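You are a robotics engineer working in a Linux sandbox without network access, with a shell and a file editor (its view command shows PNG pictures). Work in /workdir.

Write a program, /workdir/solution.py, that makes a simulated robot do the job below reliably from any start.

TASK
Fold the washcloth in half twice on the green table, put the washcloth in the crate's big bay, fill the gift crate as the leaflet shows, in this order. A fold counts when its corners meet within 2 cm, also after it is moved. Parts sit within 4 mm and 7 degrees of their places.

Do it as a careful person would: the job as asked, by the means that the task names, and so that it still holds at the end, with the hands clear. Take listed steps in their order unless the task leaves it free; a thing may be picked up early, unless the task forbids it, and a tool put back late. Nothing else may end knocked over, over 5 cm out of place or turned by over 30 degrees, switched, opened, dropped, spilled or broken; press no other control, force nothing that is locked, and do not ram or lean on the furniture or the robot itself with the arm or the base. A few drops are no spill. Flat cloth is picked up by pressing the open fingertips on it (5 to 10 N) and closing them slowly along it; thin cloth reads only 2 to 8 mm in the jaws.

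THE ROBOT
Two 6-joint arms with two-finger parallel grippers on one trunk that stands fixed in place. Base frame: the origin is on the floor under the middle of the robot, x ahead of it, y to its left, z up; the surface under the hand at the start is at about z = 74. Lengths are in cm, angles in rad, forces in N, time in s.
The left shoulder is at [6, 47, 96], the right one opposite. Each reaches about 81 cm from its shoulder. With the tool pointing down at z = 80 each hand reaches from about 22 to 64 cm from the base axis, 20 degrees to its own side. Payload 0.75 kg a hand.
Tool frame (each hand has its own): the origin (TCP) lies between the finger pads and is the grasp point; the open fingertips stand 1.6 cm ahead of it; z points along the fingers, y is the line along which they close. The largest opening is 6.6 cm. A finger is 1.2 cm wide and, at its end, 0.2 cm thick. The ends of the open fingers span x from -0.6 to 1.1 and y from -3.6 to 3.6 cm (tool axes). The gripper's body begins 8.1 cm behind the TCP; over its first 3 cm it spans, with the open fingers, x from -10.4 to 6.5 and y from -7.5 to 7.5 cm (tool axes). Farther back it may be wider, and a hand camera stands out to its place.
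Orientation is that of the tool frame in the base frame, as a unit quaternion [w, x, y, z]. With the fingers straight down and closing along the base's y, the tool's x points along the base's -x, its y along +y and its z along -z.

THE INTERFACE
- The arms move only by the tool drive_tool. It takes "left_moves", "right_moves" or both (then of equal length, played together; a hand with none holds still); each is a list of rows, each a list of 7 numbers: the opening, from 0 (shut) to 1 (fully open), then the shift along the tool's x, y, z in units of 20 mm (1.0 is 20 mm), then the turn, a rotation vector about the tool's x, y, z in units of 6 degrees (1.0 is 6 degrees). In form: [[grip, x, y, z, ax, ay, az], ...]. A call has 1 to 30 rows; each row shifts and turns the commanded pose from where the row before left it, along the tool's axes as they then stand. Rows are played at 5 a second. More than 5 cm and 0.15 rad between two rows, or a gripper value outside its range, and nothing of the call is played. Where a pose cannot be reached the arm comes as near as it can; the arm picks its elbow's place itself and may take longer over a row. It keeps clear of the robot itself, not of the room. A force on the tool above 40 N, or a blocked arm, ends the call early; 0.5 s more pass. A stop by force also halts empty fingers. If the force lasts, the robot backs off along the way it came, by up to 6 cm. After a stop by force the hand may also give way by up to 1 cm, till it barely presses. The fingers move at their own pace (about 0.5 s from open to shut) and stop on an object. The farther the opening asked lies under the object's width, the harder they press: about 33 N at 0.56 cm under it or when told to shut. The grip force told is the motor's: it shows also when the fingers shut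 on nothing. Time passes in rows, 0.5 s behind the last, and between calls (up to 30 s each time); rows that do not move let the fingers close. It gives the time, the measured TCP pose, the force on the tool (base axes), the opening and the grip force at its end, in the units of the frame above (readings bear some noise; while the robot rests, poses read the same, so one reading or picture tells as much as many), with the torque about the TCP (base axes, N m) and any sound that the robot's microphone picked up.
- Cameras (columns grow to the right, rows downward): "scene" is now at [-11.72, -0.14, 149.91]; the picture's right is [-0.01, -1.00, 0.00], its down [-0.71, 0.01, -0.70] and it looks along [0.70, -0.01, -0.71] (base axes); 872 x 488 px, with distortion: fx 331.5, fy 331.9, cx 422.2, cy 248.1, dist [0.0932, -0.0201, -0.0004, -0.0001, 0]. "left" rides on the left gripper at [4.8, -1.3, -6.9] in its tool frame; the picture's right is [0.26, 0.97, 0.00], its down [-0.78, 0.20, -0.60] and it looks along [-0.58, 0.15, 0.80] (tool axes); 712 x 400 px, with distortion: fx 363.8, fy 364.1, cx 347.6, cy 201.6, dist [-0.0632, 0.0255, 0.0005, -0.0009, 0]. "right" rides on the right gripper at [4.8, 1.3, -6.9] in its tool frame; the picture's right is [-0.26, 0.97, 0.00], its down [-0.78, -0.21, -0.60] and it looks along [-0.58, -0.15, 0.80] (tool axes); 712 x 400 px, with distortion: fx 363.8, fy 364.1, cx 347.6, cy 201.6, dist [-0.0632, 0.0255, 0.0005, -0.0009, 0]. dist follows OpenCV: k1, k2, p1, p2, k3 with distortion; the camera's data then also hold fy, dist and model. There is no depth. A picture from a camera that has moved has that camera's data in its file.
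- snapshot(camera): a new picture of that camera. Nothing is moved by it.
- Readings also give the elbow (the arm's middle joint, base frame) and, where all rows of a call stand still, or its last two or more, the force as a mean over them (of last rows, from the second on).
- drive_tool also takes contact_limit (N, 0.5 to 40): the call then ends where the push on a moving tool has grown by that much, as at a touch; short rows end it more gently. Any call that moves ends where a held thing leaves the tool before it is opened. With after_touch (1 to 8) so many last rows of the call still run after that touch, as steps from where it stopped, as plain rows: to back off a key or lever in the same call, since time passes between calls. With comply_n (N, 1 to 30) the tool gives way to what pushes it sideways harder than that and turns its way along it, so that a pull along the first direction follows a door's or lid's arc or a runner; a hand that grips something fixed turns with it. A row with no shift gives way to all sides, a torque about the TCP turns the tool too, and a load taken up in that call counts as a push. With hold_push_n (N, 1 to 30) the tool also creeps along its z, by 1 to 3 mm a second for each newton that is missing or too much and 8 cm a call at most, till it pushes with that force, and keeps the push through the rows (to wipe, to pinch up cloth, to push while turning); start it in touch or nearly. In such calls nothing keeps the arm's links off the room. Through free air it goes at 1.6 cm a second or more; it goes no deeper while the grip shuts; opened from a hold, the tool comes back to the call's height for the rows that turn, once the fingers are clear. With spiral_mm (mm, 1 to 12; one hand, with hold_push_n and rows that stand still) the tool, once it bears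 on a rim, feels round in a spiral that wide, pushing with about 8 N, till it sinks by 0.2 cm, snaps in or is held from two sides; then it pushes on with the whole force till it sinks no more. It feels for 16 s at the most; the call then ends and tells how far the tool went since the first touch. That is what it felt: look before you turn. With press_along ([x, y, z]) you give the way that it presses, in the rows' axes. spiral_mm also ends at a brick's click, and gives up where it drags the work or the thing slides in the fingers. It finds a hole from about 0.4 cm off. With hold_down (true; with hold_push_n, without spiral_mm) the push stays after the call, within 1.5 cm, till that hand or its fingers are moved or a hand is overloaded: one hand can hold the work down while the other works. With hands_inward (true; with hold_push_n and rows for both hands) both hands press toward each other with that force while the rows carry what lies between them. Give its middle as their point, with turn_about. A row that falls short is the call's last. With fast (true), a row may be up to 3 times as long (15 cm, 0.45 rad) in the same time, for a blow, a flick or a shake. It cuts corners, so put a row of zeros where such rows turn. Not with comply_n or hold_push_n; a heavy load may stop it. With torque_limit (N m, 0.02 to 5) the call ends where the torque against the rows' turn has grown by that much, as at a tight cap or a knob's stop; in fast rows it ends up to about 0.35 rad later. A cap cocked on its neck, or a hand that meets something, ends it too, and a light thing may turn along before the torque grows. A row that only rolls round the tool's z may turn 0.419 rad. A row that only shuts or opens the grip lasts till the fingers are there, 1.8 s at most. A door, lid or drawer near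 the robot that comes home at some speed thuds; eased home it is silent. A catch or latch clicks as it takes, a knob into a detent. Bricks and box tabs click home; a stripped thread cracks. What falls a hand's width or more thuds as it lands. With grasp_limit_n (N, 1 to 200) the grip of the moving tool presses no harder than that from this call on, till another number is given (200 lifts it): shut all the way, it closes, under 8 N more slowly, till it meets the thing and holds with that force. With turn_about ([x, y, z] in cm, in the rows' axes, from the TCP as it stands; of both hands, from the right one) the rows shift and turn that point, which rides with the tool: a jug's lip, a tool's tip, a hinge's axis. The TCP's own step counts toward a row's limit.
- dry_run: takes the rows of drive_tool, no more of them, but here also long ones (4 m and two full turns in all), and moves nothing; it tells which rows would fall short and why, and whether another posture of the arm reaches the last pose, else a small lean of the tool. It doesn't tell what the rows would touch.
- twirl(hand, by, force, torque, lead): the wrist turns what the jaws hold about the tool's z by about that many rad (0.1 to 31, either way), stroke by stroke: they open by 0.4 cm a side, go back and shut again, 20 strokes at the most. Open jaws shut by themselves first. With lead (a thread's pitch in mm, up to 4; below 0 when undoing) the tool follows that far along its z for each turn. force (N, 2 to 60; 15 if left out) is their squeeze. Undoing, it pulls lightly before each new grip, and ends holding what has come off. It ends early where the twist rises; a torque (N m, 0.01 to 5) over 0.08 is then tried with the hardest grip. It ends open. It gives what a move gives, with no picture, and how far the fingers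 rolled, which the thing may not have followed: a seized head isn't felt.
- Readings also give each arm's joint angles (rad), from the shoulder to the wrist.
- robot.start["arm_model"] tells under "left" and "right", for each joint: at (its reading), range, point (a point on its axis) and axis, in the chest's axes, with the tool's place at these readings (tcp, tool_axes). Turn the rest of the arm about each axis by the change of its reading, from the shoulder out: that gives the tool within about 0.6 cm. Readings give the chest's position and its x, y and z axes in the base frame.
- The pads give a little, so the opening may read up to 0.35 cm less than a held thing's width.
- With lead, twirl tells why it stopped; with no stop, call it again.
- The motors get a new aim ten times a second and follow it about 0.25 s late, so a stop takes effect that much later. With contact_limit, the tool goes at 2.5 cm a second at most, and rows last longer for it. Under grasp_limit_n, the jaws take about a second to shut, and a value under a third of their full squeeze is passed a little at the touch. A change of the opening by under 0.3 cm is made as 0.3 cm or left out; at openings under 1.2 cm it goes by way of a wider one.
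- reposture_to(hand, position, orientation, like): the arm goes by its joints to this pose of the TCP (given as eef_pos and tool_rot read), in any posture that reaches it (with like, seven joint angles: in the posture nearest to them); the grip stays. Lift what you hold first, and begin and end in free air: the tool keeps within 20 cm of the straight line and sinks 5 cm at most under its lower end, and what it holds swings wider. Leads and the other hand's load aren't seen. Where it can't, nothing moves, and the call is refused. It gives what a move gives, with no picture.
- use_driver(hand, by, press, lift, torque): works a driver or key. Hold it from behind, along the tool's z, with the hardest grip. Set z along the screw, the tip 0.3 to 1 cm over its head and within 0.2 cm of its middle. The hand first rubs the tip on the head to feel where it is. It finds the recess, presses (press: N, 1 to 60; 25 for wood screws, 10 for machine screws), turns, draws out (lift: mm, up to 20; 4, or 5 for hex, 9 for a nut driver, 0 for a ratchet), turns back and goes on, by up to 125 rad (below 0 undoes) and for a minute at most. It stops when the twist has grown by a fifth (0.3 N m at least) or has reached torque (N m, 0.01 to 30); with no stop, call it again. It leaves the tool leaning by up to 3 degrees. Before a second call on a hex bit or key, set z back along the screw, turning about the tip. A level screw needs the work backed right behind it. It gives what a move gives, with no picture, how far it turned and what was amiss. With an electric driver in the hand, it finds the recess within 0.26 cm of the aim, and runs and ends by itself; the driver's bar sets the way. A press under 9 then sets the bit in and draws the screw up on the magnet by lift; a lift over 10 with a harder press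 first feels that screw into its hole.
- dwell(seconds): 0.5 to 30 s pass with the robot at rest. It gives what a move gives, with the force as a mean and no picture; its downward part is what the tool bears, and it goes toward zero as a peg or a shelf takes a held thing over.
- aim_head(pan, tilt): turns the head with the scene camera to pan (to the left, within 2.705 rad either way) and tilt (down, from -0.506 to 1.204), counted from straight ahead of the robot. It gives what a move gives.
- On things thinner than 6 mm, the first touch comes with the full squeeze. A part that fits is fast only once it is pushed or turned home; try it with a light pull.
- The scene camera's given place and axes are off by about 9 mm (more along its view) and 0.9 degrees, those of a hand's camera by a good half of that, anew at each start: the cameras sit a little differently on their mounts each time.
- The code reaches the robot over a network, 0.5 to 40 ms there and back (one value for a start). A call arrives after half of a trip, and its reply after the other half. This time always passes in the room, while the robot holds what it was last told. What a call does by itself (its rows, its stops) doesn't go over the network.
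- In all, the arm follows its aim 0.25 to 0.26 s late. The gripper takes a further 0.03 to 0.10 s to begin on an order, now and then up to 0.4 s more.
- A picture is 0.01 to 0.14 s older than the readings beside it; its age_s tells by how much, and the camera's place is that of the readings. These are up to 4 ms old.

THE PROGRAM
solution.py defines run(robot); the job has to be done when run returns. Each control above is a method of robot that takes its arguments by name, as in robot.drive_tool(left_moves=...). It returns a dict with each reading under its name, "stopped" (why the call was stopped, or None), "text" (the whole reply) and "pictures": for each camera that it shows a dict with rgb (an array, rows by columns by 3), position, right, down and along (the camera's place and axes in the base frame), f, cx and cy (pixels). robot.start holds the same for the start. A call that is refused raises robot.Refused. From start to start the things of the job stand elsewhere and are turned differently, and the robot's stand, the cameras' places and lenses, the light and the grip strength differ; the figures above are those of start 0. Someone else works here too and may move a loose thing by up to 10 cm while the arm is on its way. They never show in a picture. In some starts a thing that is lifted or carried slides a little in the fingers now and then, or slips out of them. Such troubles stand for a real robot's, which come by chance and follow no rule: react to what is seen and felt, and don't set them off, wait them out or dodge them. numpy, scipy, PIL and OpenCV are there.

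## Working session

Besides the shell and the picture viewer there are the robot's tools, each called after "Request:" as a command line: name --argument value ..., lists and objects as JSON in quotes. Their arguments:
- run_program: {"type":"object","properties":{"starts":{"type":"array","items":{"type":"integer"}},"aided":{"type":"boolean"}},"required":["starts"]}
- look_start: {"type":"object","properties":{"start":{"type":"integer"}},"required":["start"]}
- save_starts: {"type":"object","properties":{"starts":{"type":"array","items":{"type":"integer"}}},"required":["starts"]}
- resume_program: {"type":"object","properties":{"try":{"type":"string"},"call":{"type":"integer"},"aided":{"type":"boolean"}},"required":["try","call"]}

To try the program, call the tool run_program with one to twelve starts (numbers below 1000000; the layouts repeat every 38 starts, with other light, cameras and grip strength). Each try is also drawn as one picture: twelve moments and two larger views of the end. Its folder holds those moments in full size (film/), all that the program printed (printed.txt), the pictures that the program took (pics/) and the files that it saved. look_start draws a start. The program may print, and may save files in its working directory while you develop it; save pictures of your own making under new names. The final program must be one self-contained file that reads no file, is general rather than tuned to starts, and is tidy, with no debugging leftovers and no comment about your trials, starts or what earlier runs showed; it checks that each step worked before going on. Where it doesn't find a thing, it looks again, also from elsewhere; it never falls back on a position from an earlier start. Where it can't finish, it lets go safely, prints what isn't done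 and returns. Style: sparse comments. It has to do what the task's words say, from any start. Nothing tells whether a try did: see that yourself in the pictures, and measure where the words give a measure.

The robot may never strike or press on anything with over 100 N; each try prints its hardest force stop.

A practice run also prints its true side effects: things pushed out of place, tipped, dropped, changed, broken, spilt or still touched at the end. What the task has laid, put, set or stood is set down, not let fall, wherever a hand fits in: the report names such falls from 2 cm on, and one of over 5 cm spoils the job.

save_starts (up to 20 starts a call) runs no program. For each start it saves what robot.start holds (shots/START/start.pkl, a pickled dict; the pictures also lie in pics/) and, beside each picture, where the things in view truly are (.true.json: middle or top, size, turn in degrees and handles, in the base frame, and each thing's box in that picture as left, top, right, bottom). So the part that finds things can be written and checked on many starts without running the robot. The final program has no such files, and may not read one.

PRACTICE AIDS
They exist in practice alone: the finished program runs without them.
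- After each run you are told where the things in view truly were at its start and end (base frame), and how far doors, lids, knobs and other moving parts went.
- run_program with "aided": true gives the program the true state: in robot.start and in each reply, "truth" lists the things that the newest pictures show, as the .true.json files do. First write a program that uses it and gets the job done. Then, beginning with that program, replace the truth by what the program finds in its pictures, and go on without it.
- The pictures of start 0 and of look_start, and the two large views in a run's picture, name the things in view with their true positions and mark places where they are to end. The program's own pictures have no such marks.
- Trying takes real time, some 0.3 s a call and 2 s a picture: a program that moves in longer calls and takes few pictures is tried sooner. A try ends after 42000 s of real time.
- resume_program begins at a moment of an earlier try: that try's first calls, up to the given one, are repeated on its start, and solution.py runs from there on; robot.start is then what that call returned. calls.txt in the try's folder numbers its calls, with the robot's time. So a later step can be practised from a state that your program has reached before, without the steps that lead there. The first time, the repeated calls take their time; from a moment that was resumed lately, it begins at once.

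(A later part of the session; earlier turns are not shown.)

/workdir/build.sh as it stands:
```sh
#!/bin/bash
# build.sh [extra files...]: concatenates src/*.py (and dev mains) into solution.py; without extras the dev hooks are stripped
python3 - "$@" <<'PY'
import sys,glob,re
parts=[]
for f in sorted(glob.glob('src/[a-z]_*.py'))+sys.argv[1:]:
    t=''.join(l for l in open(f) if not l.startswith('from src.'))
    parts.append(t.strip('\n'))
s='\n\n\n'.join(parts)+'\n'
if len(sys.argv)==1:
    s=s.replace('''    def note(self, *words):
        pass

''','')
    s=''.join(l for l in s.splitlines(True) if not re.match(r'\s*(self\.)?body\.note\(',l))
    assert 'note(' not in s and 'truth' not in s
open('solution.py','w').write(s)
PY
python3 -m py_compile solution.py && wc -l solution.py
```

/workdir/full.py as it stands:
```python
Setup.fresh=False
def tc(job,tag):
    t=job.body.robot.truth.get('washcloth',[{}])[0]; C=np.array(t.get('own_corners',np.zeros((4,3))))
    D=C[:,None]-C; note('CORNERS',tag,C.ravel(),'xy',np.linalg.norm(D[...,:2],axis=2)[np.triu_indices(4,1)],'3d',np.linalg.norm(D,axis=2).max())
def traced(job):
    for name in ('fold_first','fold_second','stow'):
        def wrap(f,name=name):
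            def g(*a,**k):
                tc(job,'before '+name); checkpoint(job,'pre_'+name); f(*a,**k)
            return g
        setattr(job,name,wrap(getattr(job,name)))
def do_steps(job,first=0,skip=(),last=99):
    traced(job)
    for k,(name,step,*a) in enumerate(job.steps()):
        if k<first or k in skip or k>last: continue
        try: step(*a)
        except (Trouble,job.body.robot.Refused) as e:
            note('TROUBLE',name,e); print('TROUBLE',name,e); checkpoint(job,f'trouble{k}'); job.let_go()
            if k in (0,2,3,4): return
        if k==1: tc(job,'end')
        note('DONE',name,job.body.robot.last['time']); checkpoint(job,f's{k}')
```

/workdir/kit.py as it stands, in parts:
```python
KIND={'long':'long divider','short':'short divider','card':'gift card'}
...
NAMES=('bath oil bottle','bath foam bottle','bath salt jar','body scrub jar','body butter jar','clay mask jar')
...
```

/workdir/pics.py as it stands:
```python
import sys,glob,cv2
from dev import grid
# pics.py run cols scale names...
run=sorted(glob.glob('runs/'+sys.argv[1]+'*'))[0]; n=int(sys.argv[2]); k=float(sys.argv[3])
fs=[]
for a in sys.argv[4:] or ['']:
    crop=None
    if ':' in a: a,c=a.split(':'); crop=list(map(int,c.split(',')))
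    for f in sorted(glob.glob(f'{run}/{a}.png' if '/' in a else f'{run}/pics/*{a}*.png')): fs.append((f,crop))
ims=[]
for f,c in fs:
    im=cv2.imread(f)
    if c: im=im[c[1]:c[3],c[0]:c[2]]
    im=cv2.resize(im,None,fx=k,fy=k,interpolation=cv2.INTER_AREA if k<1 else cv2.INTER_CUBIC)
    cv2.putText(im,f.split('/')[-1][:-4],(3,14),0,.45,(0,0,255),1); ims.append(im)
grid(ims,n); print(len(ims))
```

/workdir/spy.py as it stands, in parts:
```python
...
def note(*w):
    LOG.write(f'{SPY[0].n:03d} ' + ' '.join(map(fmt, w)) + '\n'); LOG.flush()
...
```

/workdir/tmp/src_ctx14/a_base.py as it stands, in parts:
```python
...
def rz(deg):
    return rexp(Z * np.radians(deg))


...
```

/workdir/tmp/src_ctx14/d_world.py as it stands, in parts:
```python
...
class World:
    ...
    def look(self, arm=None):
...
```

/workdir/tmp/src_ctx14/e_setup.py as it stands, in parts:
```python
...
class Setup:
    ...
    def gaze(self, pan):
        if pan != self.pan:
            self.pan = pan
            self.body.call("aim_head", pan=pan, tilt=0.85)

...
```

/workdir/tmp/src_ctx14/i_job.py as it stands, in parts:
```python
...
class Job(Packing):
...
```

Request:
resume_program --try "088_start52" --call 65 --aided true

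```text
start 52: the program ran to its end; ended at 136 s after 29 calls; force stops 0; side effects: none; picture: runs/090_start52/film.png
truly, at the start (base frame, cm): washcloth middle [40.6, 7.0, 74.4], its own corners [[26.1, 22.1, 74.3], [25.3, -7.4, 74.3], [54.6, -7.9, 74.4], [55.9, 21.0, 74.3]], 100% lying open; green table top [65.5, -3.0, 74.0], turned -90.0 degrees; crate's big bay top [38.3, -23.3, 74.6], turned -90.0 degrees; long divider middle [38.8, 35.3, 76.5], turned -59.0 degrees; short divider middle [33.3, 35.7, 76.5], turned -59.0 degrees; short divider middle [29.4, 33.4, 76.5], turned -59.0 degrees; gift card middle [36.8, 25.7, 77.2], turned -59.0 degrees; bath oil bottle middle [58.4, -38.6, 78.9], turned 176.0 degrees; bath foam bottle middle [59.2, -47.2, 78.9], turned 171.0 degrees; bath salt jar middle [64.5, -13.5, 77.7], turned -125.0 degrees; body scrub jar middle [62.3, -23.5, 77.7], turned 150.0 degrees; body butter jar middle [53.4, -20.8, 77.2], turned -75.0 degrees; clay mask jar middle [71.8, -46.3, 77.2], turned -25.0 degrees; gift crate middle [38.0, -30.0, 76.6], turned -90.0 degrees; divider rack middle [34.9, 33.0, 74.7], turned -59.0 degrees
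truly, at the end (base frame, cm): washcloth middle [38.5, -21.0, 76.1], its own corners [[44.9, -13.8, 78.9], [43.6, -15.3, 77.5], [43.8, -14.3, 77.6], [44.2, -14.3, 76.8]], 24% lying open; green table top [65.5, -3.0, 74.0], turned -90.0 degrees; crate's big bay top [38.3, -23.3, 74.6], turned -90.0 degrees; long divider middle [38.8, 35.3, 76.5], turned -59.0 degrees; short divider middle [33.3, 35.7, 76.5], turned -59.0 degrees; short divider middle [29.4, 33.4, 76.5], turned -59.0 degrees; gift card middle [36.8, 25.7, 77.2], turned -59.0 degrees; bath oil bottle middle [58.4, -38.6, 78.9], turned 176.0 degrees; bath foam bottle middle [59.2, -47.2, 78.9], turned 171.0 degrees; bath salt jar middle [64.5, -13.5, 77.7], turned -125.0 degrees; body scrub jar middle [62.3, -23.5, 77.7], turned 150.0 degrees; body butter jar middle [53.4, -20.8, 77.2], turned -75.0 degrees; clay mask jar middle [71.8, -46.3, 77.2], turned -25.0 degrees; gift crate middle [38.0, -30.0, 76.6], turned -90.0 degrees; divider rack middle [34.9, 33.0, 74.7], turned -59.0 degrees
```

```bash
cd /workdir && cat runs/090_start52/log.txt | cut -c1-170 | grep -v "fits True"; python3 pics.py 090_start52 4 2 096:380,180,620,340 098:380,180,620,340 10:380,180,620,340 11:380,180,620,340
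```

```text
066 REL before [11.1 44.2  0.3] top [-0.4  0.1  1.9] 3rd [0.1 1.  1.1] 2nd [0.4 1.2 0.5] xy 1.36 3d 1.95 w 4.98
075 pinch None (([-1.5   1.09  0.38] 1.43))
077 lifted None (1.33)
078 REL pinched [10.2 45.6  0.3] top [-0.5 -0.3  1.9] 3rd [-0.1  1.   1.1] 2nd [0.3 1.3 0.5] xy 1.79 3d 2.27 w 1.33
080 REL y22 h6.8 r30 [ 6.4 31.1  0.3] top [-0.8 -0.9  1.7] 3rd [-0.4  0.2  1.2] 2nd [-0.   0.4  0.6] xy 1.53 3d 2.08 w 1.29
082 REL y14.1 h6.8 r30 [ 5.8 26.2  0.4] top [-0.7 -3.5  2.4] 3rd [-0.2 -2.3  1. ] 2nd [ 0.2 -2.2  0.4] xy 3.57 3d 4.30 w 1.31
084 REL y11 h5.8 r30 [ 6.8 22.7  0.3] top [-1.6 -2.1  6.3] 3rd [-1.2 -1.3  4. ] 2nd [-1.2 -1.3  3.1] xy 2.64 3d 6.83 w 1.27
086 REL y8 h4.3 r25 [ 7. 16.  7.] top [-1.  -1.2 -0.9] 3rd [-0.7 -0.7 -1.1] 2nd [-0.6 -0.2 -2.1] xy 1.56 3d 2.19 w 1.27
088 REL y6 h2.2 r15 [ 6.9 16.1  6.3] top [-1.2 -1.1 -1.2] 3rd [-0.8 -0.4 -1. ] 2nd [-0.7 -0.3 -2.1] xy 1.63 3d 2.23 w 1.23
090 REL y5 h1.9 r5 [ 6.8 16.1  6. ] top [-1.3 -1.1 -1.4] 3rd [-0.9 -0.4 -1.2] 2nd [-0.6 -0.3 -2.1] xy 1.70 3d 2.20 w 1.25
092 REL y4 h1.9 r-10 [ 6.7 16.3  5. ] top [-1.5 -1.5 -1.4] 3rd [-1.  -0.5 -1.3] 2nd [-0.7 -0.5 -2.1] xy 2.12 3d 2.54 w 1.23
094 REL released [ 6.7 16.3  4.9] top [-1.3 -1.5 -1.4] 3rd [-1.1 -0.5 -1.3] 2nd [-0.7 -0.5 -2.1] xy 1.98 3d 2.43 w 6.42
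7
```

View /workdir/tmp/m.png

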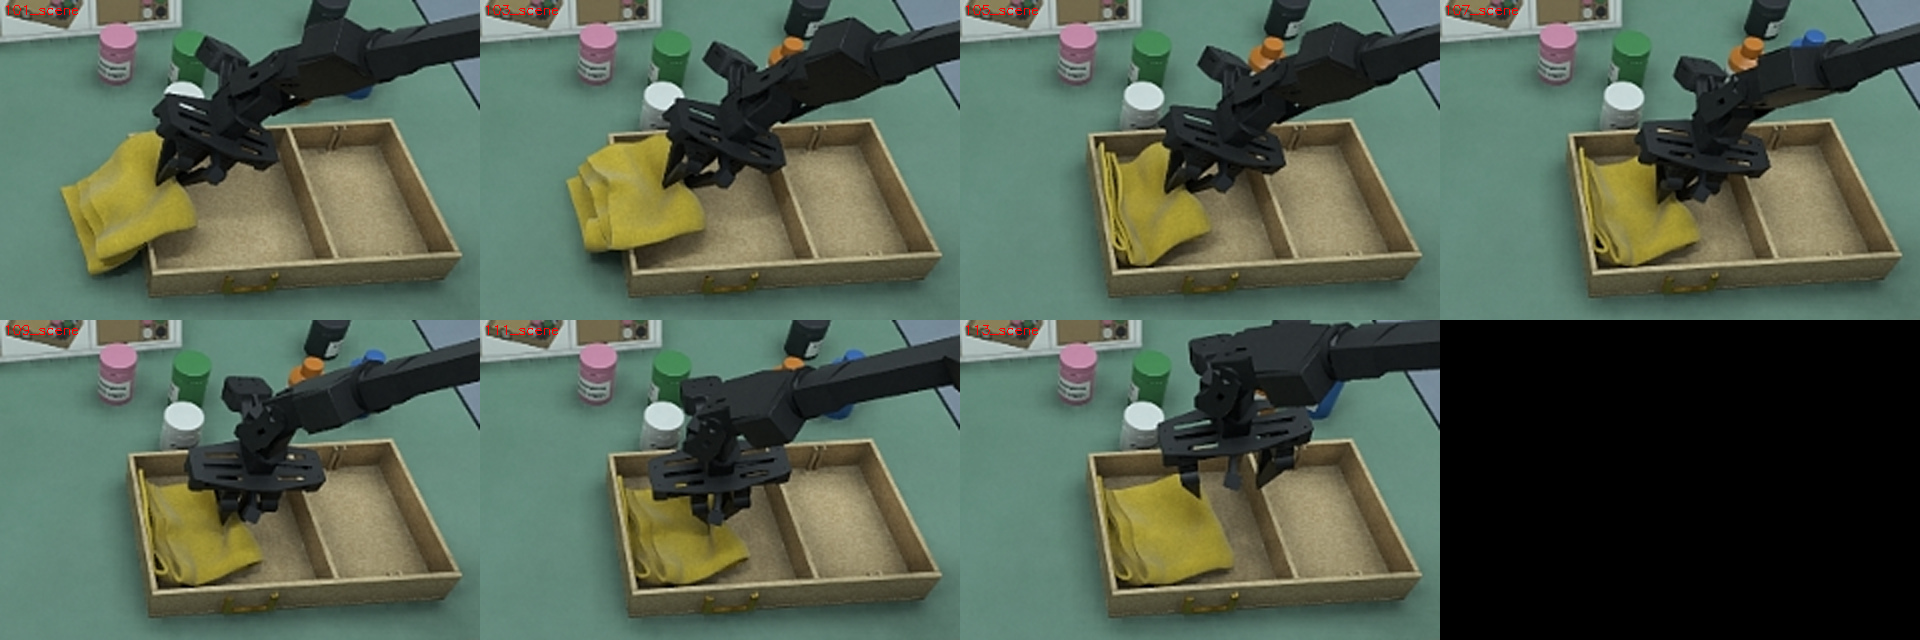

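```bash
cd /workdir
cat m25.py; cat kit.py | head -40; ls runs/076_start170; cat src/g_plates.py
```

```text
@guarded
def run(robot):
    do_steps(Job(robot))
KIND={'long':'long divider','short':'short divider','card':'gift card'}
def truth_of(job):
    """held thing relative to the crate: truth minus estimate"""
    tr=job.body.robot.truth; w=job.world
    if not tr or w.grip is None: return ''
    if job.fresh: w.look()
    S=w.shapes['held']; P=inv(w.place('crate'))@w.place('held'); e=apply(P,S.middle)
    b=tr["crate's big bay"][0]; R=rz(b['yaw']+90); c=np.array(b['top'])-R@(0,6.7,.6)
    t=min((t for n in (*KIND.values(),*NAMES) for t in tr.get(n,[])),key=lambda t:np.linalg.norm(t['centre']-c-e))
    return 'true',(t['centre']-c)@R,'est',e,'yaw',t['yaw'],round(float(np.degrees(np.arctan2(P[1,0],P[0,0]))),1),'tilt',t.get('tilt'),round(float(np.degrees(np.arccos(min(1,P[2,2])))),1),'crate',c[:2]
NAMES=('bath oil bottle','bath foam bottle','bath salt jar','body scrub jar','body butter jar','clay mask jar')
Setup.truth=truth_of; Setup.fresh=True
calls.txt
film
film.png
pics
printed.txt
solution.py
from src.f_cloth import *


# The dividers and the card

# Pairs of grips, the left hand's and the right hand's: place along the plate, height, lean
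GRIPS = {kind: [[pose((x, 0, z), facing(180, lean)) for x, z, lean in pair] for pair in pairs] for kind, *pairs in (
    ("long", ((-7.9, 3.5, -40), (0.9, 3.9, 12))),
    ("short", ((-5.0, 3.5, -40), (3.3, 3.9, 12)), ((-1.6, 3.8, -40), (3.3, 3.9, 26))),
    ("card", ((-2.2, 3.3, -45), (1.6, 5.4, 20))))}
SEATS = (pose((0, -10.1, 0.6), rz(180)), pose((3.25, -10.1, 0.6), rz(-90)), pose((-3.25, -10.1, 0.6), rz(-90)),
         pose((-10.35, 6.03, 1.2), rz(-90)))
MEETING = pose((34, 0, 80), rz(-90))
SHAPES = {kind: Shape(boxes, step=0.25) for kind, boxes in PLATES.items()}
CLAMPED = (0.2, 0.05, 0.25, 0.008, 0.02, 0.008)
SEATED = (0.15, 0.1, 0.3, 0.01, 0.02, 0.005)


def clamped(grip):
    """A plate's pose in the hand once the pads have squared it."""
    R = rexp(np.cross(grip[:3, 1], Y * np.sign(grip[1, 1]))) @ grip[:3, :3]
    return pose(grip[:3, 3] * (1, 0, 1), R)


def entry(kind):
    """Poses of a plate relative to its seat: one corner goes in first and bears on that end of the slot.
    The card is also pressed flat against the crate's wall."""
    if kind == "card":
        end, steps = -1, ((-0.6, -0.45, 4.8, 12, 3), (-0.6, -0.45, 3.4, 12, 3), (-0.6, 0.3, 3.4, 12, 3),
                          (-0.6, 0.3, 2.2, 12, 3), (0.3, 0.3, 2.2, 12, 3), (0.55, 0.35, 2.2, 2, 2),
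                          (0.5, 0.3, 1.7, -1.5, 1), (0.05, 0.08, 1.2, 0, 0), (0, 0.03, 0.45, 0, 0))
    else:
        tilt = 6 if kind == "long" else 9
        end, steps = 1, ((-0.25, 0, 5.8, tilt, 0), (-0.25, 0, 3.9, tilt, 0), (0.15, 0, 3.8, tilt, 0),
                         (0.22, 0, 3.8, 0, 0), (0, 0, 3.3, 0, 0), (0, 0, -0.1, 0, 0))
    half = PLATES[kind][0][1]
    return [pose((end * (half + x), y, z), rx(roll) @ ry(end * tilt)) @ pose(-end * half * X)
            for x, y, z, tilt, roll in steps]


class Fitting(Folding):
    def holds_plate(self, arm, kind):
        return -0.17 < arm.width - 2 * PLATES[kind][0][3] < 0.15

    def rack_grips(self, index):
        """The plate's frame in the rack, taken from either end, and the pair of grips that the left hand has room for."""
        world, (kind, slot) = self.world, SLOTS[index]
        world.shapes["rack"] = rack_shape(SLOTS[index + 1:])
        found = [(frame, pair) for least in (0.5, 0.25) for pair in GRIPS[kind] for frame in (slot, slot @ pose(R=rz(180)))
                 for T in [world.place("rack") @ frame @ pair[0]]
                 if self.fits(self.left, [T, T @ pose(-2.5 * Z), T @ pose(-5.5 * Z), shifted(T, 3 * Z)], 2.4, least=least)]
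        world.shapes["rack"] = rack_shape(SLOTS[index:])
        if not found:
            raise Trouble("the rack is out of reach")
        return found[0]

    def sees_rack(self):
        """Plates may lean in their slots; then the bare rack is matched."""
        world = self.world
        view, full = world.look(self.left), world.shapes["rack"]
        if world.observe(view, "rack", 0.65):
            return True
        world.shapes["rack"] = rack_shape(())
        found = world.observe(view, "rack")
        world.shapes["rack"] = full
        return found

    def draw_plate(self, index):
        """The left hand takes a plate out of the rack. Gives the grip that this leaves for the right hand."""
        body, world, arm = self.body, self.world, self.left
        kind = SLOTS[index][0]
        for _ in range(5):
            frame, (grip, other) = self.rack_grips(index)
            arm.opening, planned = 4.5, world.place("rack") @ frame @ grip
            self.travel({arm: planned @ pose(-5.5 * Z)})
            if not self.sees_rack():
                self.survey()
                continue
            T = world.place("rack") @ frame @ grip
            if np.linalg.norm((T - planned)[:3, 3]) > 1:
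                continue
            arm.opening = 2.2
            stopped = body.go(arm, T @ pose(-3 * Z), T, step=1.0)
            if not stopped:
                body.settle({arm: T}, 0.15, 2)
                if np.linalg.norm((T - arm.tool())[:3, 3]) < 0.6:
                    break
            self.back_off(arm, 2.4)
        else:
            raise Trouble("the hand does not get to the plate in the rack")
        body.grip(arm, 0, 3)
        body.note("left grip", frame[0, 0], grip[0, 3], untwist(inv(T) @ arm.tool()), arm.width)
        world.hold(arm, SHAPES[kind], clamped(inv(arm.tool()) @ T @ inv(grip)), CLAMPED)
        world.shapes["rack"] = rack_shape(SLOTS[index + 1:])
        world.loosen("rack", 0.05)
        out = arm.line(shifted(T, 1.5 * Z), step=0.5)
        if self.holds_plate(arm, kind):
            body.play({arm: out + arm.line(shifted(T, 5 * Z), start=out[-1], step=2.0)})
        body.note("drawn", arm.width, self.truth())
        return other

    def hand_over(self, kind, taker, grip, meeting):
        """The other hand takes the held plate by its faces. Tells whether it has it."""
        body, world, giver = self.body, self.world, self.world.holder
        for _ in range(3):
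            taker.opening = 4.5
            self.travel({giver: meeting @ inv(world.in_hand()), taker: meeting @ grip @ pose(-6 * Z)}, last=taker)
            if not any([world.observe(world.look(arm), "held", 0.45) for arm in (None, taker)]):
                return False
            if self.plate_off(meeting) > 1.5:
                continue
            if self.clamp(kind, taker, grip):
                self.back_off(giver, min(OPEN, giver.width + 2.1))
                return True
        return False

    def clamp(self, kind, arm, grip):
        """Closes a hand on the faces of the plate before it. Tells whether it holds."""
        body, world = self.body, self.world
        T, arm.opening = world.place("held") @ grip, 2.2
        stopped = body.go(arm, T @ pose(-3 * Z), T, step=1.0)
        if not stopped:
            body.settle({arm: T}, 0.15, 2)
            body.grip(arm, 0, 3)
        body.note("clamp", arm.name, stopped, untwist(inv(T) @ arm.tool()), arm.width, self.truth())
        if not self.holds_plate(arm, kind):
            self.back_off(arm, 2.4)
            return False
        world.hold(arm, SHAPES[kind], clamped(inv(arm.tool()) @ world.place("held")), CLAMPED)
        return True

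    def back_off(self, arm, opening):
        away = arm.line(arm.target() @ pose(-7 * Z), step=1.8)
        self.body.play({arm: [arm.aim] * 2 + away}, {arm: [opening]})

    def plate_off(self, T):
        """How far the held or standing plate is from a pose, at the worst of its points."""
        P = self.world.shapes["held"].P
        return np.linalg.norm(apply(inv(T) @ self.world.place("held"), P) - P, axis=1).max()

    def watch(self, names, *views):
        """Takes in what pictures show of things. Tells whether all were found."""
        return np.any([[self.world.observe(view, name, 0.45) for name in names] for view in views], 0).all()

    def gauge_card(self):
        """The hand that holds the card sees only its edge, so the other one looks at its face."""
        world, ((grip_left, grip_right),) = self.world, GRIPS["card"]
        middle = MEETING @ pose((-1.6, 0, 2.8))
        self.left.opening = OPEN
        self.travel({self.left: vantage(self.left, middle[:3, 3], (MEETING @ grip_left)[:3, :3], 18),
                     self.right: middle @ pose(R=rx(40)) @ pose(-2.8 * Z) @ grip_right}, last=self.left)
        world.loosen("held", 0.7)
        world.observe(world.look(self.left), "held")
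        self.body.note("gauged", self.truth())

    def enter(self, kind, way):
        """Tells whether the hand got to the end of the way."""
        body, arm = self.body, self.right
        body.go(arm, way[0], step=0.5)
        body.settle({arm: way[0]}, 0.1)
        entered = -2 if kind == "card" else -1
        stopped = body.go(arm, *way[1:entered], step=0.35, turn=0.03)
        if not stopped and kind != "card":
            body.settle({arm: way[-2]}, 0.15, 2)
        body.note("entry", stopped, untwist(inv(way[entered - 1]) @ arm.tool()), arm.force)
        if not stopped:
            body.play({arm: arm.line(*way[entered:], step=0.4)}, contact_limit=18)
        body.note("entered", stopped, untwist(inv(way[-1]) @ arm.tool()), arm.force, self.truth())
        return np.linalg.norm((way[-1] - arm.tool())[:3, 3]) < 0.65

    def insert(self, kind, seat):
        """Lowers the held plate into its slot. Tells whether it is in."""
        body, world, arm = self.body, self.world, self.right
        names = ("crate",) if kind == "card" else ("crate", "held")

        def poses():
            return [world.place("crate") @ seat @ T @ inv(world.in_hand()) for T in entry(kind)]

        for attempt in range(5):
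            if kind == "card":
                self.gauge_card()
            above = shifted(poses()[0], 1.0 * Z)
            self.travel({arm: above, self.left: PARK["left"]})
            view = world.look()
            if not self.holds_plate(arm, kind):
                return False
            if not self.watch(names, view, world.look(arm)):
                world.track(view, "crate")
                continue
            body.note("hover", self.truth())
            way = poses()
            if np.linalg.norm((way[0] - above)[:3, 3]) > 2.5:
                continue
            home = self.enter(kind, way)
            if kind != "card":
                found = self.watch(names, world.look(), world.look(arm))
                home = self.plate_off(world.place("crate") @ seat) < 0.9 and (found or home or attempt > 1)
                body.note("seat", found, self.plate_off(world.place("crate") @ seat))
            if home:
                return True
            body.go(arm, shifted(arm.target(), (above[2, 3] - arm.target()[2, 3]) * Z), step=0.7)
        raise Trouble(f"the {kind} plate does not go in")

    def stands_in(self, kind, T, *arms):
        """Tells whether the cameras show a plate standing free at a pose."""
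        self.world.hold(None, SHAPES[kind], T, SEATED)
        seen = any(self.world.observe(self.world.look(arm), "held", 0.45) for arm in arms)
        self.body.note("stands", seen, self.plate_off(T), self.truth())
        return seen and self.plate_off(T) < 0.6


# A plate that has got away

FLIP = pose(R=rz(180))
FLAT = {kind: pose(R=rx(90)) @ pose(-shape.middle) for kind, shape in SHAPES.items()}
LYING = (0.4, 0.6, 0.4, 0.08, 0.04, 0.04)
PINCHED = (0.2, 0.15, 0.2, 0.02, 0.03, 0.03)
# Slots and print, which tell a plate's top from its bottom
MARKS = {"long": list(product((-3.25, 3.25), [0.1], (2.6, 3.1, 3.6))), "short": list(product([0], [0.1], (0.5, 1, 1.5))),
         "card": list(product(np.linspace(-1.6, 1.6, 17), [0.1], (3.8, 4.0, 4.2, 4.4)))}


def floor_at(P, floors):
    """The height of the table, or of one of the floors, under each point."""
    camera = pose((40, 0, 900), DOWN)
    rays = unit(apply(inv(camera), P))
    return 900 - cast(camera, rays, floors)[0] * rays[:, 2]


def resting(kind, T, floors):
    """The pose in which a lying plate comes to rest from about the pose T."""
    flat = T @ inv(FLAT[kind])
    P = (0.85 * apply(FLAT[kind], SHAPES[kind].P)) @ flat[:3, :3].T
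    z, *slope = linprog(X, -np.c_[np.ones(len(P)), P[:, :2]], -floor_at(P + flat[:3, 3], floors), bounds=(None, None)).x
    R = rexp(np.cross(flat[:3, 2], unit(Z - vec(*slope, 0)))) @ flat[:3, :3]
    return pose((*flat[:2, 3], z + PLATES[kind][0][3]), R) @ FLAT[kind]


def locate_plate(view, camera, kind, spots, known):
    """The pose in which a flat plate's colour best fills its outline, or None; known upright things are left out."""
    paints = ("white",) if kind == "card" else ("purple", "pink")
    v, u = np.nonzero(view.mask(*paints))
    rays = view.rays(np.c_[u, v])
    upright = apply(camera, rays * cast(camera, rays, known)[0][:, None])[:, 2] > TABLE + 1.6
    view.label[v[upright], u[upright]] = -1
    spots = spots[view.shows(camera, spots[:, None] + vec(X, Y, -X, -Y), *paints).mean(1) > 0.4]
    rim = np.array([(x, y, 0) for x, y in product((-1, -0.7, -0.35, 0, 0.35, 0.7, 1), repeat=2) if 1 in (abs(x), abs(y))])
    half, best = apply(FLAT[kind], SHAPES[kind].P).max(0), (0.58, None)
    for yaw in range(0, 180, 3) if len(spots) else ():
        inside, outside = (view.shows(camera, spots[:, None] + (rim * (half + d)) @ rz(yaw).T, *paints).mean(1)
                           for d in ((-0.3, 0.4) if view.arm else (-0.8, 0.6)))
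        if (inside - outside).max() > best[0]:
            best = (inside - outside).max(), pose(spots[np.argmax(inside - outside)], rz(yaw)) @ FLAT[kind]
    return best[1]


def edge_grips(kind):
    """Poses of a hand that has a flat plate's edges between its fingertips, each with the width of that grip."""
    places = {"long": [(x, 0, 0, 4.2) for x in (-4.5, 4.5, -7.5, 7.5)], "short": [(x, 0, 0, 4.2) for x in (-2, 2, -4.5, 4.5)],
              "card": [(0, 1.2, 90, 5.0), (1.4, 0, 0, 5.6), (-1.4, 0, 0, 5.6)]}[kind]
    for lean, (x, y, yaw, span), turn in product((0, 10, -10, 20, -20), places, (0, 180)):
        T = tip_pose(vec(x, y, -PLATES[kind][0][3]), facing(yaw + turn, lean))
        yield inv(FLAT[kind]) @ T @ pose(-0.35 * X), span


class Retrieving(Fitting):
    def sees_lying(self, kind):
        """Looks for a plate that lies anywhere, and then along it from above, where a standing one would look thin."""
        world, shape = self.world, SHAPES[kind]
        floors = [(Shape(boxes), world.place(name)) for name, boxes in (("rack", RACK), ("crate", CRATE))]

        def locate(view, spots):
            spots[:, 2] = floor_at(spots, floors) + 0.3
            return locate_plate(view, world.camera(view), kind, spots, world.solids())

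        def rate(T):
            world.hold(None, shape, T, LYING)
            M, _, share, _ = world.match(view, "held")
            face, marks = (view.sample(view.project(apply(M, P))) for P in (0.7 * shape.P + 0.3 * shape.middle, MARKS[kind]))
            self.body.note("rate", T[:3, 3], share, np.linalg.norm(marks - np.median(face, 0), axis=1).mean())
            return share + np.linalg.norm(marks - np.median(face, 0), axis=1).mean() / 100

        scene = world.look()
        T = locate(scene, table_spots(world.front + 1, 70, world.right_end + 2, world.left_end - 2, 0.4))
        if T is None:
            return False
        x, y, _ = middle = apply(T, shape.middle)
        arm = self.left if y > 0 else self.right
        yaw = np.degrees(np.arctan2(T[1, 0], T[0, 0]))
        poses = (vantage(arm, middle, facing(yaw + turn, lean), 25, (0, -0.05))
                 for lean in range(25, -30, -5) for turn in (0, 180, 25, 155, -25, 205))
        above = next((U for U in poses if self.fits(arm, [U])), None)
        if above is None:
            return False
        arm.opening = OPEN
        self.travel({arm: above})
        view = world.look(arm)
        T = locate(view, table_spots(x - 3, x + 3, y - 3, y + 3, 0.2))
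        if T is not None:
            T = resting(kind, T, floors) @ inv(FLAT[kind])
            turns = range(0, 360, 90 if kind == "card" else 180)
            world.hold(None, shape, max((T @ pose(R=rz(turn)) @ FLAT[kind] for turn in turns), key=rate), LYING)
            self.watch(["held"], view, scene)
            T = resting(kind, world.place("held"), floors)
            self.body.note("found", world.place("held")[:3].T, self.plate_off(T), self.truth())
            if self.plate_off(T) < 0.7:
                world.hold(None, shape, T, (0.2, 0.05, 0.2, 0.01, 0.02, 0.005))
        self.park()
        return T is not None

    def pass_plan(self, kind, giver, held):
        """How the other hand can take a plate that is held by its edges, each hand coming from its own side.
        Gives the taker, its pair of grips, the plate's end that these count from, and the meeting; or None."""
        taker, plans = self.left if giver is self.right else self.right, []
        for roll, yaw, end, pair in product(range(-75, 76, 15), range(0, 360, 15), (pose(), FLIP), GRIPS[kind]):
            meeting = pose((36, 0, 87), rz(yaw) @ rx(roll)) @ pose(-SHAPES[kind].middle)
            poses = {giver: meeting @ inv(held @ end), taker: meeting @ pair[taker is self.right]}
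            spread = poses[self.right][1, 2] - poses[self.left][1, 2]
            if spread > 0.5 and all(arm.reaches(T, 0.1) and arm.reaches(T @ pose(-7 * Z)) for arm, T in poses.items()):
                plans.append((spread, poses, (taker, pair, end, meeting)))
        for _, poses, plan in sorted(plans, key=lambda entry: -entry[0]):
            if apart(*(arm.hull(arm.joints(T), 2.4 if arm is taker else 6) for arm, T in poses.items())) > 0.5:
                return plan
        return None

    def pinch_edges(self, kind, arm, grip, span):
        """Presses the fingertips down on either side of the lying plate and lifts it. Tells whether they hold."""
        body, world = self.body, self.world
        T = world.place("held") @ grip
        body.go(arm, T @ pose(-0.8 * Z), step=1.0)
        body.settle({arm: T @ pose(-0.8 * Z)}, 0.1)
        if not body.play({arm: arm.line(T, step=0.3) + [arm.joints(T)] * 3}, hold_push_n=4):
            body.grip(arm, 0, 4, hold_push_n=3)
        body.note("edges", untwist(inv(T) @ arm.tool()), arm.width)
        if abs(arm.width - span + 0.15) > 0.4:
            body.grip(arm, min(OPEN, span + 1.4))
        body.go(arm, shifted(T, 1.5 * Z), shifted(T, 4 * Z), step=0.8)
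        body.anchor(arm)
        body.note("edges lifted", arm.width, self.truth())
        if abs(arm.width - span + 0.15) > 0.4:
            return False
        world.hold(arm, SHAPES[kind], inv(grip), PINCHED)
        return True

    def approach(self, arm, grip, opening):
        """Tells whether the hand, from just before its grip, sees the plate where it was."""
        before, arm.opening = self.world.place("held"), opening
        self.travel({arm: before @ grip @ pose(-6 * Z)})
        return self.world.observe(self.world.look(arm), "held", 0.35) and self.plate_off(before) < 1.5

    def take_lying(self, index):
        """One hand lifts the plate by its edges and the other takes it by its faces. Gives the right hand's grip."""
        world, kind = self.world, SLOTS[index][0]
        for arm, (grip, span) in product(self.arms, edge_grips(kind)):
            T, opening = world.place("held") @ grip, min(OPEN, span + 1.4)
            if self.fits(arm, [T @ pose(-0.7 * Z), T @ pose(-6 * Z), shifted(T, 4 * Z)], opening, least=0.15):
                plan = self.pass_plan(kind, arm, inv(grip))
                if plan:
                    break
        else:
            raise Trouble(f"the fallen {kind} plate is out of reach")
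        taker, pair, end, meeting = plan
        if self.approach(arm, grip, opening) and self.pinch_edges(kind, arm, grip, span):
            world.hold(arm, SHAPES[kind], world.in_hand() @ end, PINCHED)
            if self.hand_over(kind, taker, pair[taker is self.right], meeting):
                self.park(arm)
        return pair[1]

    def take_again(self, index):
        """Draws a plate out of the crate that stands there amiss."""
        world, arm, kind = self.world, self.right, SLOTS[index][0]
        seat, grip = world.place("crate") @ SEATS[index], GRIPS[kind][0][1]
        world.hold(None, SHAPES[kind], seat, (0.4, 0.5, 0.8, 0.1, 0.07, 0.03))
        world.observe(world.look(), "held", 0.45)
        if self.plate_off(seat) < 4 and self.approach(arm, grip, 4.5) and self.clamp(kind, arm, grip):
            self.body.go(arm, seat @ pose(6 * Z) @ inv(world.in_hand()), step=0.6, turn=0.03)
        return grip

    def pack_plate(self, index):
        world, kind, seat = self.world, SLOTS[index][0], SEATS[index]
        take = standing = self.draw_plate
        for _ in range(6):
            try:
                grip = take(index)
                if world.holder is self.left and self.holds_plate(self.left, kind):
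                    self.hand_over(kind, self.right, grip, MEETING @ pose(-grip[0, 3] * X))
                inserted = world.holder is self.right and self.holds_plate(self.right, kind) and self.insert(kind, seat)
            except Slip:
                inserted = False
            arm = world.holder
            if arm and not inserted and arm.width > 0.04:
                raise Trouble(f"the {kind} plate does not show in the hand")
            world.drop()
            if arm:
                self.back_off(arm, 1.4)
            if arm is self.right:
                standing = self.take_again
                if self.stands_in(kind, world.place("crate") @ seat, arm, None):
                    world.drop()
                    world.shapes["crate"] = Shape(world.shapes["crate"].boxes + boxes_at(seat, PLATES[kind]))
                    return
            world.drop()
            self.survey()
            take = self.take_lying if self.sees_lying(kind) else standing
        raise Trouble(f"the {kind} plate has got away")
```

```bash
cd /workdir && cat > m25.py <<'E'
def verdict(job):
    job.world.look(); job.gaze(-.5); job.world.look(); tr=job.body.robot.truth
    b=tr["crate's big bay"][0]; R=rz(b['yaw']+90); c=np.array(b['top'])-R@(0,6.7,.6)
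    for n in (*KIND.values(),*NAMES):
        for t in tr.get(n,[]): note('FINAL',n,(t['centre']-c)@R,t['yaw'],t.get('tilt'))
    tc(job,'final')
@guarded
def run(robot):
    job=Job(robot); do_steps(job); verdict(job)
E
./build.sh spy.py kit.py full.py m25.py
```

```text
2361 solution.py
```

Request:
run_program --starts '[53,71,56,68,61,75]' --aided true

```text
start 53: the program ran to its end; ended at 355 s after 221 calls; force stops 0; side effects: none; picture: runs/091_start53/film.png
truly, at the start (base frame, cm): washcloth middle [41.7, 5.4, 74.4], its own corners [[26.9, 20.2, 74.3], [26.7, -9.2, 74.3], [56.0, -9.1, 74.4], [56.7, 19.8, 74.3]], 99% lying open; green table top [65.5, -3.0, 74.0], turned -90.0 degrees; crate's big bay top [38.3, -23.3, 74.6], turned -90.0 degrees; long divider middle [36.5, 33.0, 76.5], turned -87.0 degrees; short divider middle [31.8, 36.0, 76.5], turned -87.0 degrees; short divider middle [27.3, 35.7, 76.5], turned -87.0 degrees; gift card middle [30.2, 25.5, 77.2], turned -87.0 degrees; bath oil bottle middle [70.1, -33.4, 78.9], turned 177.0 degrees; bath foam bottle middle [64.5, -51.7, 78.9], turned -120.0 degrees; bath salt jar middle [55.1, -22.5, 77.7], turned 51.0 degrees; body scrub jar middle [56.5, -43.9, 77.7], turned -79.0 degrees; body butter jar middle [66.1, -19.9, 77.2], turned 173.0 degrees; clay mask jar middle [73.6, -43.0, 77.2], turned 152.0 degrees; gift crate middle [38.0, -30.0, 76.6], turned -90.0 degrees; divider rack middle [32.0, 32.8, 74.7], turned -87.0 degrees
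truly, at the end (base frame, cm): washcloth middle [40.3, -20.7, 76.1], its own corners [[46.5, -13.8, 76.6], [46.9, -15.5, 77.6], [47.1, -14.3, 78.1], [46.9, -13.8, 77.9]], 24% lying open; green table top [65.5, -3.0, 74.0], turned -90.0 degrees; crate's big bay top [38.3, -23.3, 74.6], turned -90.0 degrees; long divider middle [38.1, -40.1, 76.7], turned 180.0 degrees; short divider middle [41.3, -40.0, 76.7], turned -90.0 degrees; short divider middle [24.8, 35.7, 75.0], turned -86.0 degrees; gift card middle [30.2, 25.5, 77.2], turned -86.0 degrees; bath oil bottle middle [70.1, -33.4, 78.9], turned 177.0 degrees; bath foam bottle middle [64.5, -51.7, 78.9], turned -120.0 degrees; bath salt jar middle [55.1, -22.5, 77.7], turned 51.0 degrees; body scrub jar middle [56.5, -43.9, 77.7], turned -79.0 degrees; body butter jar middle [66.1, -19.9, 77.2], turned 173.0 degrees; clay mask jar middle [73.6, -43.0, 77.2], turned 152.0 degrees; divider rack middle [31.9, 32.8, 74.7], turned -86.0 degrees; gift crate middle [38.0, -30.0, 76.6], turned -90.0 degrees
TROUBLE the second short divider the short plate has got away

start 71: the program ran to its end; ended at 538 s after 384 calls; force stops 0; side effects: none; picture: runs/091_start71/film.png
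truly, at the start (base frame, cm): washcloth middle [47.9, 0.6, 74.4], its own corners [[34.6, 16.3, 75.9], [31.7, -12.7, 74.3], [60.9, -15.2, 74.4], [64.0, 13.6, 74.3]], 99% lying open; green table top [70.5, -8.0, 74.0], turned -90.0 degrees; crate's big bay top [43.3, -28.3, 74.6], turned -90.0 degrees; long divider middle [42.7, 27.0, 76.5], turned -85.0 degrees; short divider middle [37.9, 29.8, 76.5], turned -85.0 degrees; short divider middle [33.5, 29.4, 76.5], turned -85.0 degrees; gift card middle [36.7, 19.2, 77.2], turned -85.0 degrees; bath oil bottle middle [76.4, -52.7, 78.9], turned -46.0 degrees; bath foam bottle middle [62.2, -45.5, 78.9], turned -86.0 degrees; bath salt jar middle [75.2, -39.9, 77.7], turned -126.0 degrees; body scrub jar middle [65.9, -33.8, 77.7], turned 144.0 degrees; body butter jar middle [59.9, -22.0, 77.2], turned -65.0 degrees; clay mask jar middle [71.1, -20.1, 77.2], turned 122.0 degrees; divider rack middle [38.2, 26.6, 74.7], turned -85.0 degrees
truly, at the end (base frame, cm): washcloth middle [45.2, -27.7, 75.9], its own corners [[51.4, -20.5, 74.9], [52.2, -21.6, 76.8], [52.2, -20.4, 76.1], [51.7, -20.1, 75.6]], 26% lying open; green table top [70.5, -8.0, 74.0], turned -90.0 degrees; crate's big bay top [43.3, -29.7, 74.6], turned -90.0 degrees; long divider middle [43.4, -46.4, 76.7], turned -180.0 degrees; short divider middle [46.7, -46.4, 76.7], turned -90.0 degrees; short divider middle [40.2, -46.4, 76.7], turned -90.0 degrees; gift card middle [32.0, -3.9, 74.1], turned -91.0 degrees; bath oil bottle middle [49.8, -42.7, 79.5], turned -86.0 degrees; bath foam bottle middle [49.9, -49.4, 79.5], turned -132.0 degrees; bath salt jar middle [43.7, -43.1, 78.3], turned -176.0 degrees; body scrub jar middle [43.5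, -49.8, 78.3], turned 177.0 degrees; body butter jar middle [37.1, -43.2, 77.8], turned -134.0 degrees; clay mask jar middle [37.1, -49.6, 77.8], turned 145.0 degrees; gift crate middle [43.1, -36.4, 76.6], turned -90.0 degrees; divider rack middle [38.2, 26.6, 74.7], turned -84.0 degrees
TROUBLE the gift card the card plate does not show in the hand

start 56: the program ran to its end; ended at 633 s after 424 calls; force stops 0; side effects: none; picture: runs/091_start56/film.png
truly, at the start (base frame, cm): washcloth middle [44.8, 1.3, 74.4], its own corners [[31.1, 17.0, 74.3], [28.8, -12.3, 74.3], [58.0, -14.3, 74.4], [60.8, 14.5, 74.3]], 99% lying open; green table top [65.5, -8.0, 74.0], turned -90.0 degrees; crate's big bay top [38.3, -28.3, 74.6], turned -90.0 degrees; long divider middle [47.2, 33.4, 76.5], turned -94.0 degrees; short divider middle [42.9, 36.9, 76.5], turned -94.0 degrees; short divider middle [38.4, 37.2, 76.5], turned -94.0 degrees; gift card middle [40.0, 26.7, 77.2], turned -94.0 degrees; bath oil bottle middle [61.2, -41.7, 78.9], turned -34.0 degrees; bath foam bottle middle [62.5, -22.3, 78.9], turned -63.0 degrees; bath salt jar middle [55.4, -53.5, 77.7], turned -9.0 degrees; body scrub jar middle [80.7, -40.8, 77.7], turned 47.0 degrees; body butter jar middle [54.4, -23.4, 77.2], turned 180.0 degrees; clay mask jar middle [64.0, -33.2, 77.2], turned 14.0 degrees; divider rack middle [42.7, 33.7, 74.7], turned -94.0 degrees; gift crate middle [38.0, -35.0, 76.6], turned -90.0 degrees
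truly, at the end (base frame, cm): washcloth middle [40.8, -26.0, 75.9], its own corners [[47.6, -19.5, 74.9], [47.1, -19.8, 76.9], [47.9, -18.8, 76.1], [48.2, -19.0, 75.5]], 24% lying open; green table top [65.5, -8.0, 74.0], turned -90.0 degrees; crate's big bay top [38.7, -28.1, 74.6], turned -91.0 degrees; long divider middle [38.3, -44.8, 76.7], turned 179.0 degrees; short divider middle [41.6, -44.9, 76.7], turned -91.0 degrees; short divider middle [35.1, -44.8, 76.7], turned -91.0 degrees; gift card middle [29.2, -10.2, 76.8], turned -91.0 degrees; bath oil bottle middle [45.1, -41.9, 79.5], turned 12.0 degrees; bath foam bottle middle [44.8, -48.4, 79.5], turned -42.0 degrees; bath salt jar middle [38.4, -41.4, 78.3], turned 42.0 degrees; body scrub jar middle [38.1, -48.1, 78.3], turned 87.0 degrees; body butter jar middle [31.9, -41.4, 77.8], turned -162.0 degrees; clay mask jar middle [31.9, -48.0, 77.8], turned -45.0 degrees; gift crate middle [38.3, -34.8, 76.6], turned -91.0 degrees; divider rack middle [42.3, 33.7, 74.7], turned -94.0 degrees
TROUBLE the gift card the card plate does not go in

start 68: the program ran to its end; ended at 518 s after 372 calls; force stops 0; side effects: none; picture: runs/091_start68/film.png
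truly, at the start (base frame, cm): washcloth middle [44.9, 4.8, 74.4], its own corners [[31.2, 20.5, 74.3], [28.9, -8.8, 74.3], [58.1, -10.8, 74.4], [60.9, 18.0, 74.3]], 99% lying open; green table top [65.5, -3.0, 74.0], turned -90.0 degrees; crate's big bay top [38.3, -23.3, 74.6], turned -90.0 degrees; long divider middle [38.3, 32.0, 76.5], turned -101.0 degrees; short divider middle [34.4, 36.0, 76.5], turned -101.0 degrees; short divider middle [30.0, 36.8, 76.5], turned -101.0 degrees; gift card middle [30.3, 26.2, 77.2], turned -101.0 degrees; bath oil bottle middle [55.4, -43.9, 78.9], turned -177.0 degrees; bath foam bottle middle [56.4, -28.4, 78.9], turned -174.0 degrees; bath salt jar middle [53.2, -35.7, 77.7], turned -93.0 degrees; body scrub jar middle [72.4, -15.8, 77.7], turned 7.0 degrees; body butter jar middle [59.5, -16.9, 77.2], turned 83.0 degrees; clay mask jar middle [73.1, -24.1, 77.2], turned 49.0 degrees; gift crate middle [38.0, -30.0, 76.6], turned -90.0 degrees; divider rack middle [33.8, 32.8, 74.7], turned -101.0 degrees
truly, at the end (base frame, cm): washcloth middle [39.7, -22.1, 76.0], its own corners [[45.7, -15.3, 75.2], [47.0, -16.3, 77.4], [47.5, -15.6, 77.1], [46.5, -15.1, 76.6]], 26% lying open; green table top [65.5, -3.0, 74.0], turned -90.0 degrees; crate's big bay top [38.4, -24.7, 74.6], turned -90.0 degrees; long divider middle [38.5, -41.4, 76.7], turned -180.0 degrees; short divider middle [41.7, -41.4, 76.7], turned -90.0 degrees; short divider middle [35.3, -41.4, 76.7], turned -90.0 degrees; gift card middle [28.1, -25.4, 78.0], turned -90.0 degrees; bath oil bottle middle [44.9, -38.2, 79.5], turned -105.0 degrees; bath foam bottle middle [45.1, -44.7, 79.5], turned 121.0 degrees; bath salt jar middle [38.5,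 -38.3, 78.3], turned -60.0 degrees; body scrub jar middle [38.7, -44.8, 78.3], turned 38.0 degrees; body butter jar middle [31.9, -38.2, 77.8], turned 100.0 degrees; clay mask jar middle [31.9, -44.7, 77.8], turned 46.0 degrees; divider rack middle [33.8, 32.9, 74.7], turned -101.0 degrees; gift crate middle [38.1, -31.4, 76.6], turned -90.0 degrees

start 61: the program ran to its end; ended at 480 s after 332 calls; force stops 0; side effects: none; picture: runs/091_start61/film.png
truly, at the start (base frame, cm): washcloth middle [47.7, 6.7, 74.4], its own corners [[33.3, 21.9, 74.3], [32.4, -7.5, 74.3], [61.6, -8.2, 74.4], [63.1, 20.7, 74.3]], 99% lying open; green table top [65.5, -3.0, 74.0], turned -90.0 degrees; crate's big bay top [38.3, -23.3, 74.6], turned -90.0 degrees; long divider middle [39.7, 35.6, 76.5], turned -94.0 degrees; short divider middle [35.4, 39.1, 76.5], turned -94.0 degrees; short divider middle [30.9, 39.4, 76.5], turned -94.0 degrees; gift card middle [32.5, 28.8, 77.2], turned -94.0 degrees; bath oil bottle middle [75.0, -41.2, 78.9], turned -146.0 degrees; bath foam bottle middle [57.5, -16.3, 78.9], turned 65.0 degrees; bath salt jar middle [75.2, -30.1, 77.7], turned -88.0 degrees; body scrub jar middle [55.4, -39.1, 77.7], turned 115.0 degrees; body butter jar middle [54.2, -51.4, 77.2], turned 145.0 degrees; clay mask jar middle [53.4, -27.6, 77.2], turned -83.0 degrees; gift crate middle [38.0, -30.0, 76.6], turned -90.0 degrees; gift leaflet middle [73.1, -3.3, 87.3], turned -91.0 degrees; divider rack middle [35.2, 35.9, 74.7], turned -94.0 degrees
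truly, at the end (base frame, cm): washcloth middle [40.4, -21.1, 75.9], its own corners [[46.9, -14.1, 74.9], [47.4, -15.4, 76.7], [47.6, -13.8, 76.1], [47.9, -14.0, 75.5]], 25% lying open; green table top [65.5, -3.0, 74.0], turned -90.0 degrees; crate's big bay top [38.7, -23.1, 74.6], turned -91.0 degrees; long divider middle [38.4, -39.9, 76.7], turned 179.0 degrees; short divider middle [41.6, -39.9, 76.7], turned -91.0 degrees; short divider middle [35.2, -39.9, 76.7], turned -91.0 degrees; gift card middle [28.3, -23.7, 78.0], turned -90.0 degrees; bath oil bottle middle [44.8, -37.0, 79.5], turned -107.0 degrees; bath foam bottle middle [44.8, -43.4, 79.5], turned 79.0 degrees; bath salt jar middle [38.4, -36.7, 78.3], turned -163.0 degrees; body scrub jar middle [38.5, -43.2, 78.3], turned 60.0 degrees; body butter jar middle [31.9, -36.6, 77.8], turned 105.0 degrees; clay mask jar middle [31.8, -43.1, 77.8], turned -60.0 degrees; divider rack middle [35.1, 35.9, 74.7], turned -94.0 degrees; gift crate middle [38.3, -29.8, 76.6], turned -91.0 degrees

start 75: the program ran to its end; ended at 510 s after 342 calls; force stops 0; side effects: none; picture: runs/091_start75/film.png
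truly, at the start (base frame, cm): washcloth middle [50.8, 3.9, 74.4], its own corners [[36.1, 18.9, 74.3], [35.7, -10.5, 74.3], [64.9, -10.8, 74.4], [65.9, 18.2, 74.3]], 98% lying open; green table top [65.5, -3.0, 74.0], turned -90.0 degrees; crate's big bay top [38.3, -23.3, 74.6], turned -90.0 degrees; long divider middle [46.0, 37.0, 76.5], turned -95.0 degrees; short divider middle [41.8, 40.6, 76.5], turned -95.0 degrees; short divider middle [37.3, 41.0, 76.5], turned -95.0 degrees; gift card middle [38.7, 30.4, 77.2], turned -95.0 degrees; bath oil bottle middle [53.9, -50.1, 78.9], turned -19.0 degrees; bath foam bottle middle [67.9, -11.6, 78.9], turned 15.0 degrees; bath salt jar middle [69.6, -43.3, 77.7], turned -5.0 degrees; body scrub jar middle [55.7, -19.5, 77.7], turned -147.0 degrees; body butter jar middle [62.9, -34.1, 77.2], turned 149.0 degrees; clay mask jar middle [65.0, -23.5, 77.2], turned 123.0 degrees; gift crate middle [38.0, -30.0, 76.6], turned -90.0 degrees; divider rack middle [41.5, 37.4, 74.7], turned -95.0 degrees
truly, at the end (base frame, cm): washcloth middle [40.1, -20.8, 76.0], its own corners [[46.0, -13.8, 76.1], [47.0, -15.2, 77.6], [47.2, -14.0, 77.9], [47.0, -13.8, 77.3]], 25% lying open; green table top [65.5, -3.0, 74.0], turned -90.0 degrees; crate's big bay top [38.3, -23.3, 74.6], turned -90.0 degrees; long divider middle [38.1, -40.1, 76.7], turned 180.0 degrees; short divider middle [41.4, -40.1, 76.7], turned -90.0 degrees; short divider middle [34.9, -40.0, 76.7], turned -90.0 degrees; gift card middle [28.0, -24.0, 78.0], turned -90.0 degrees; bath oil bottle middle [44.7, -37.0, 79.5], turned 30.0 degrees; bath foam bottle middle [44.6, -43.7, 79.5], turned 30.0 degrees; bath salt jar middle [38.2, -36.9,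 78.3], turned 36.0 degrees; body scrub jar middle [38.1, -43.4, 78.3], turned 139.0 degrees; body butter jar middle [31.6, -36.8, 77.8], turned 166.0 degrees; clay mask jar middle [31.7, -43.3, 77.8], turned 65.0 degrees; divider rack middle [41.3, 37.4, 74.7], turned -94.0 degrees; gift crate middle [38.0, -30.0, 76.6], turned -90.0 degrees
```

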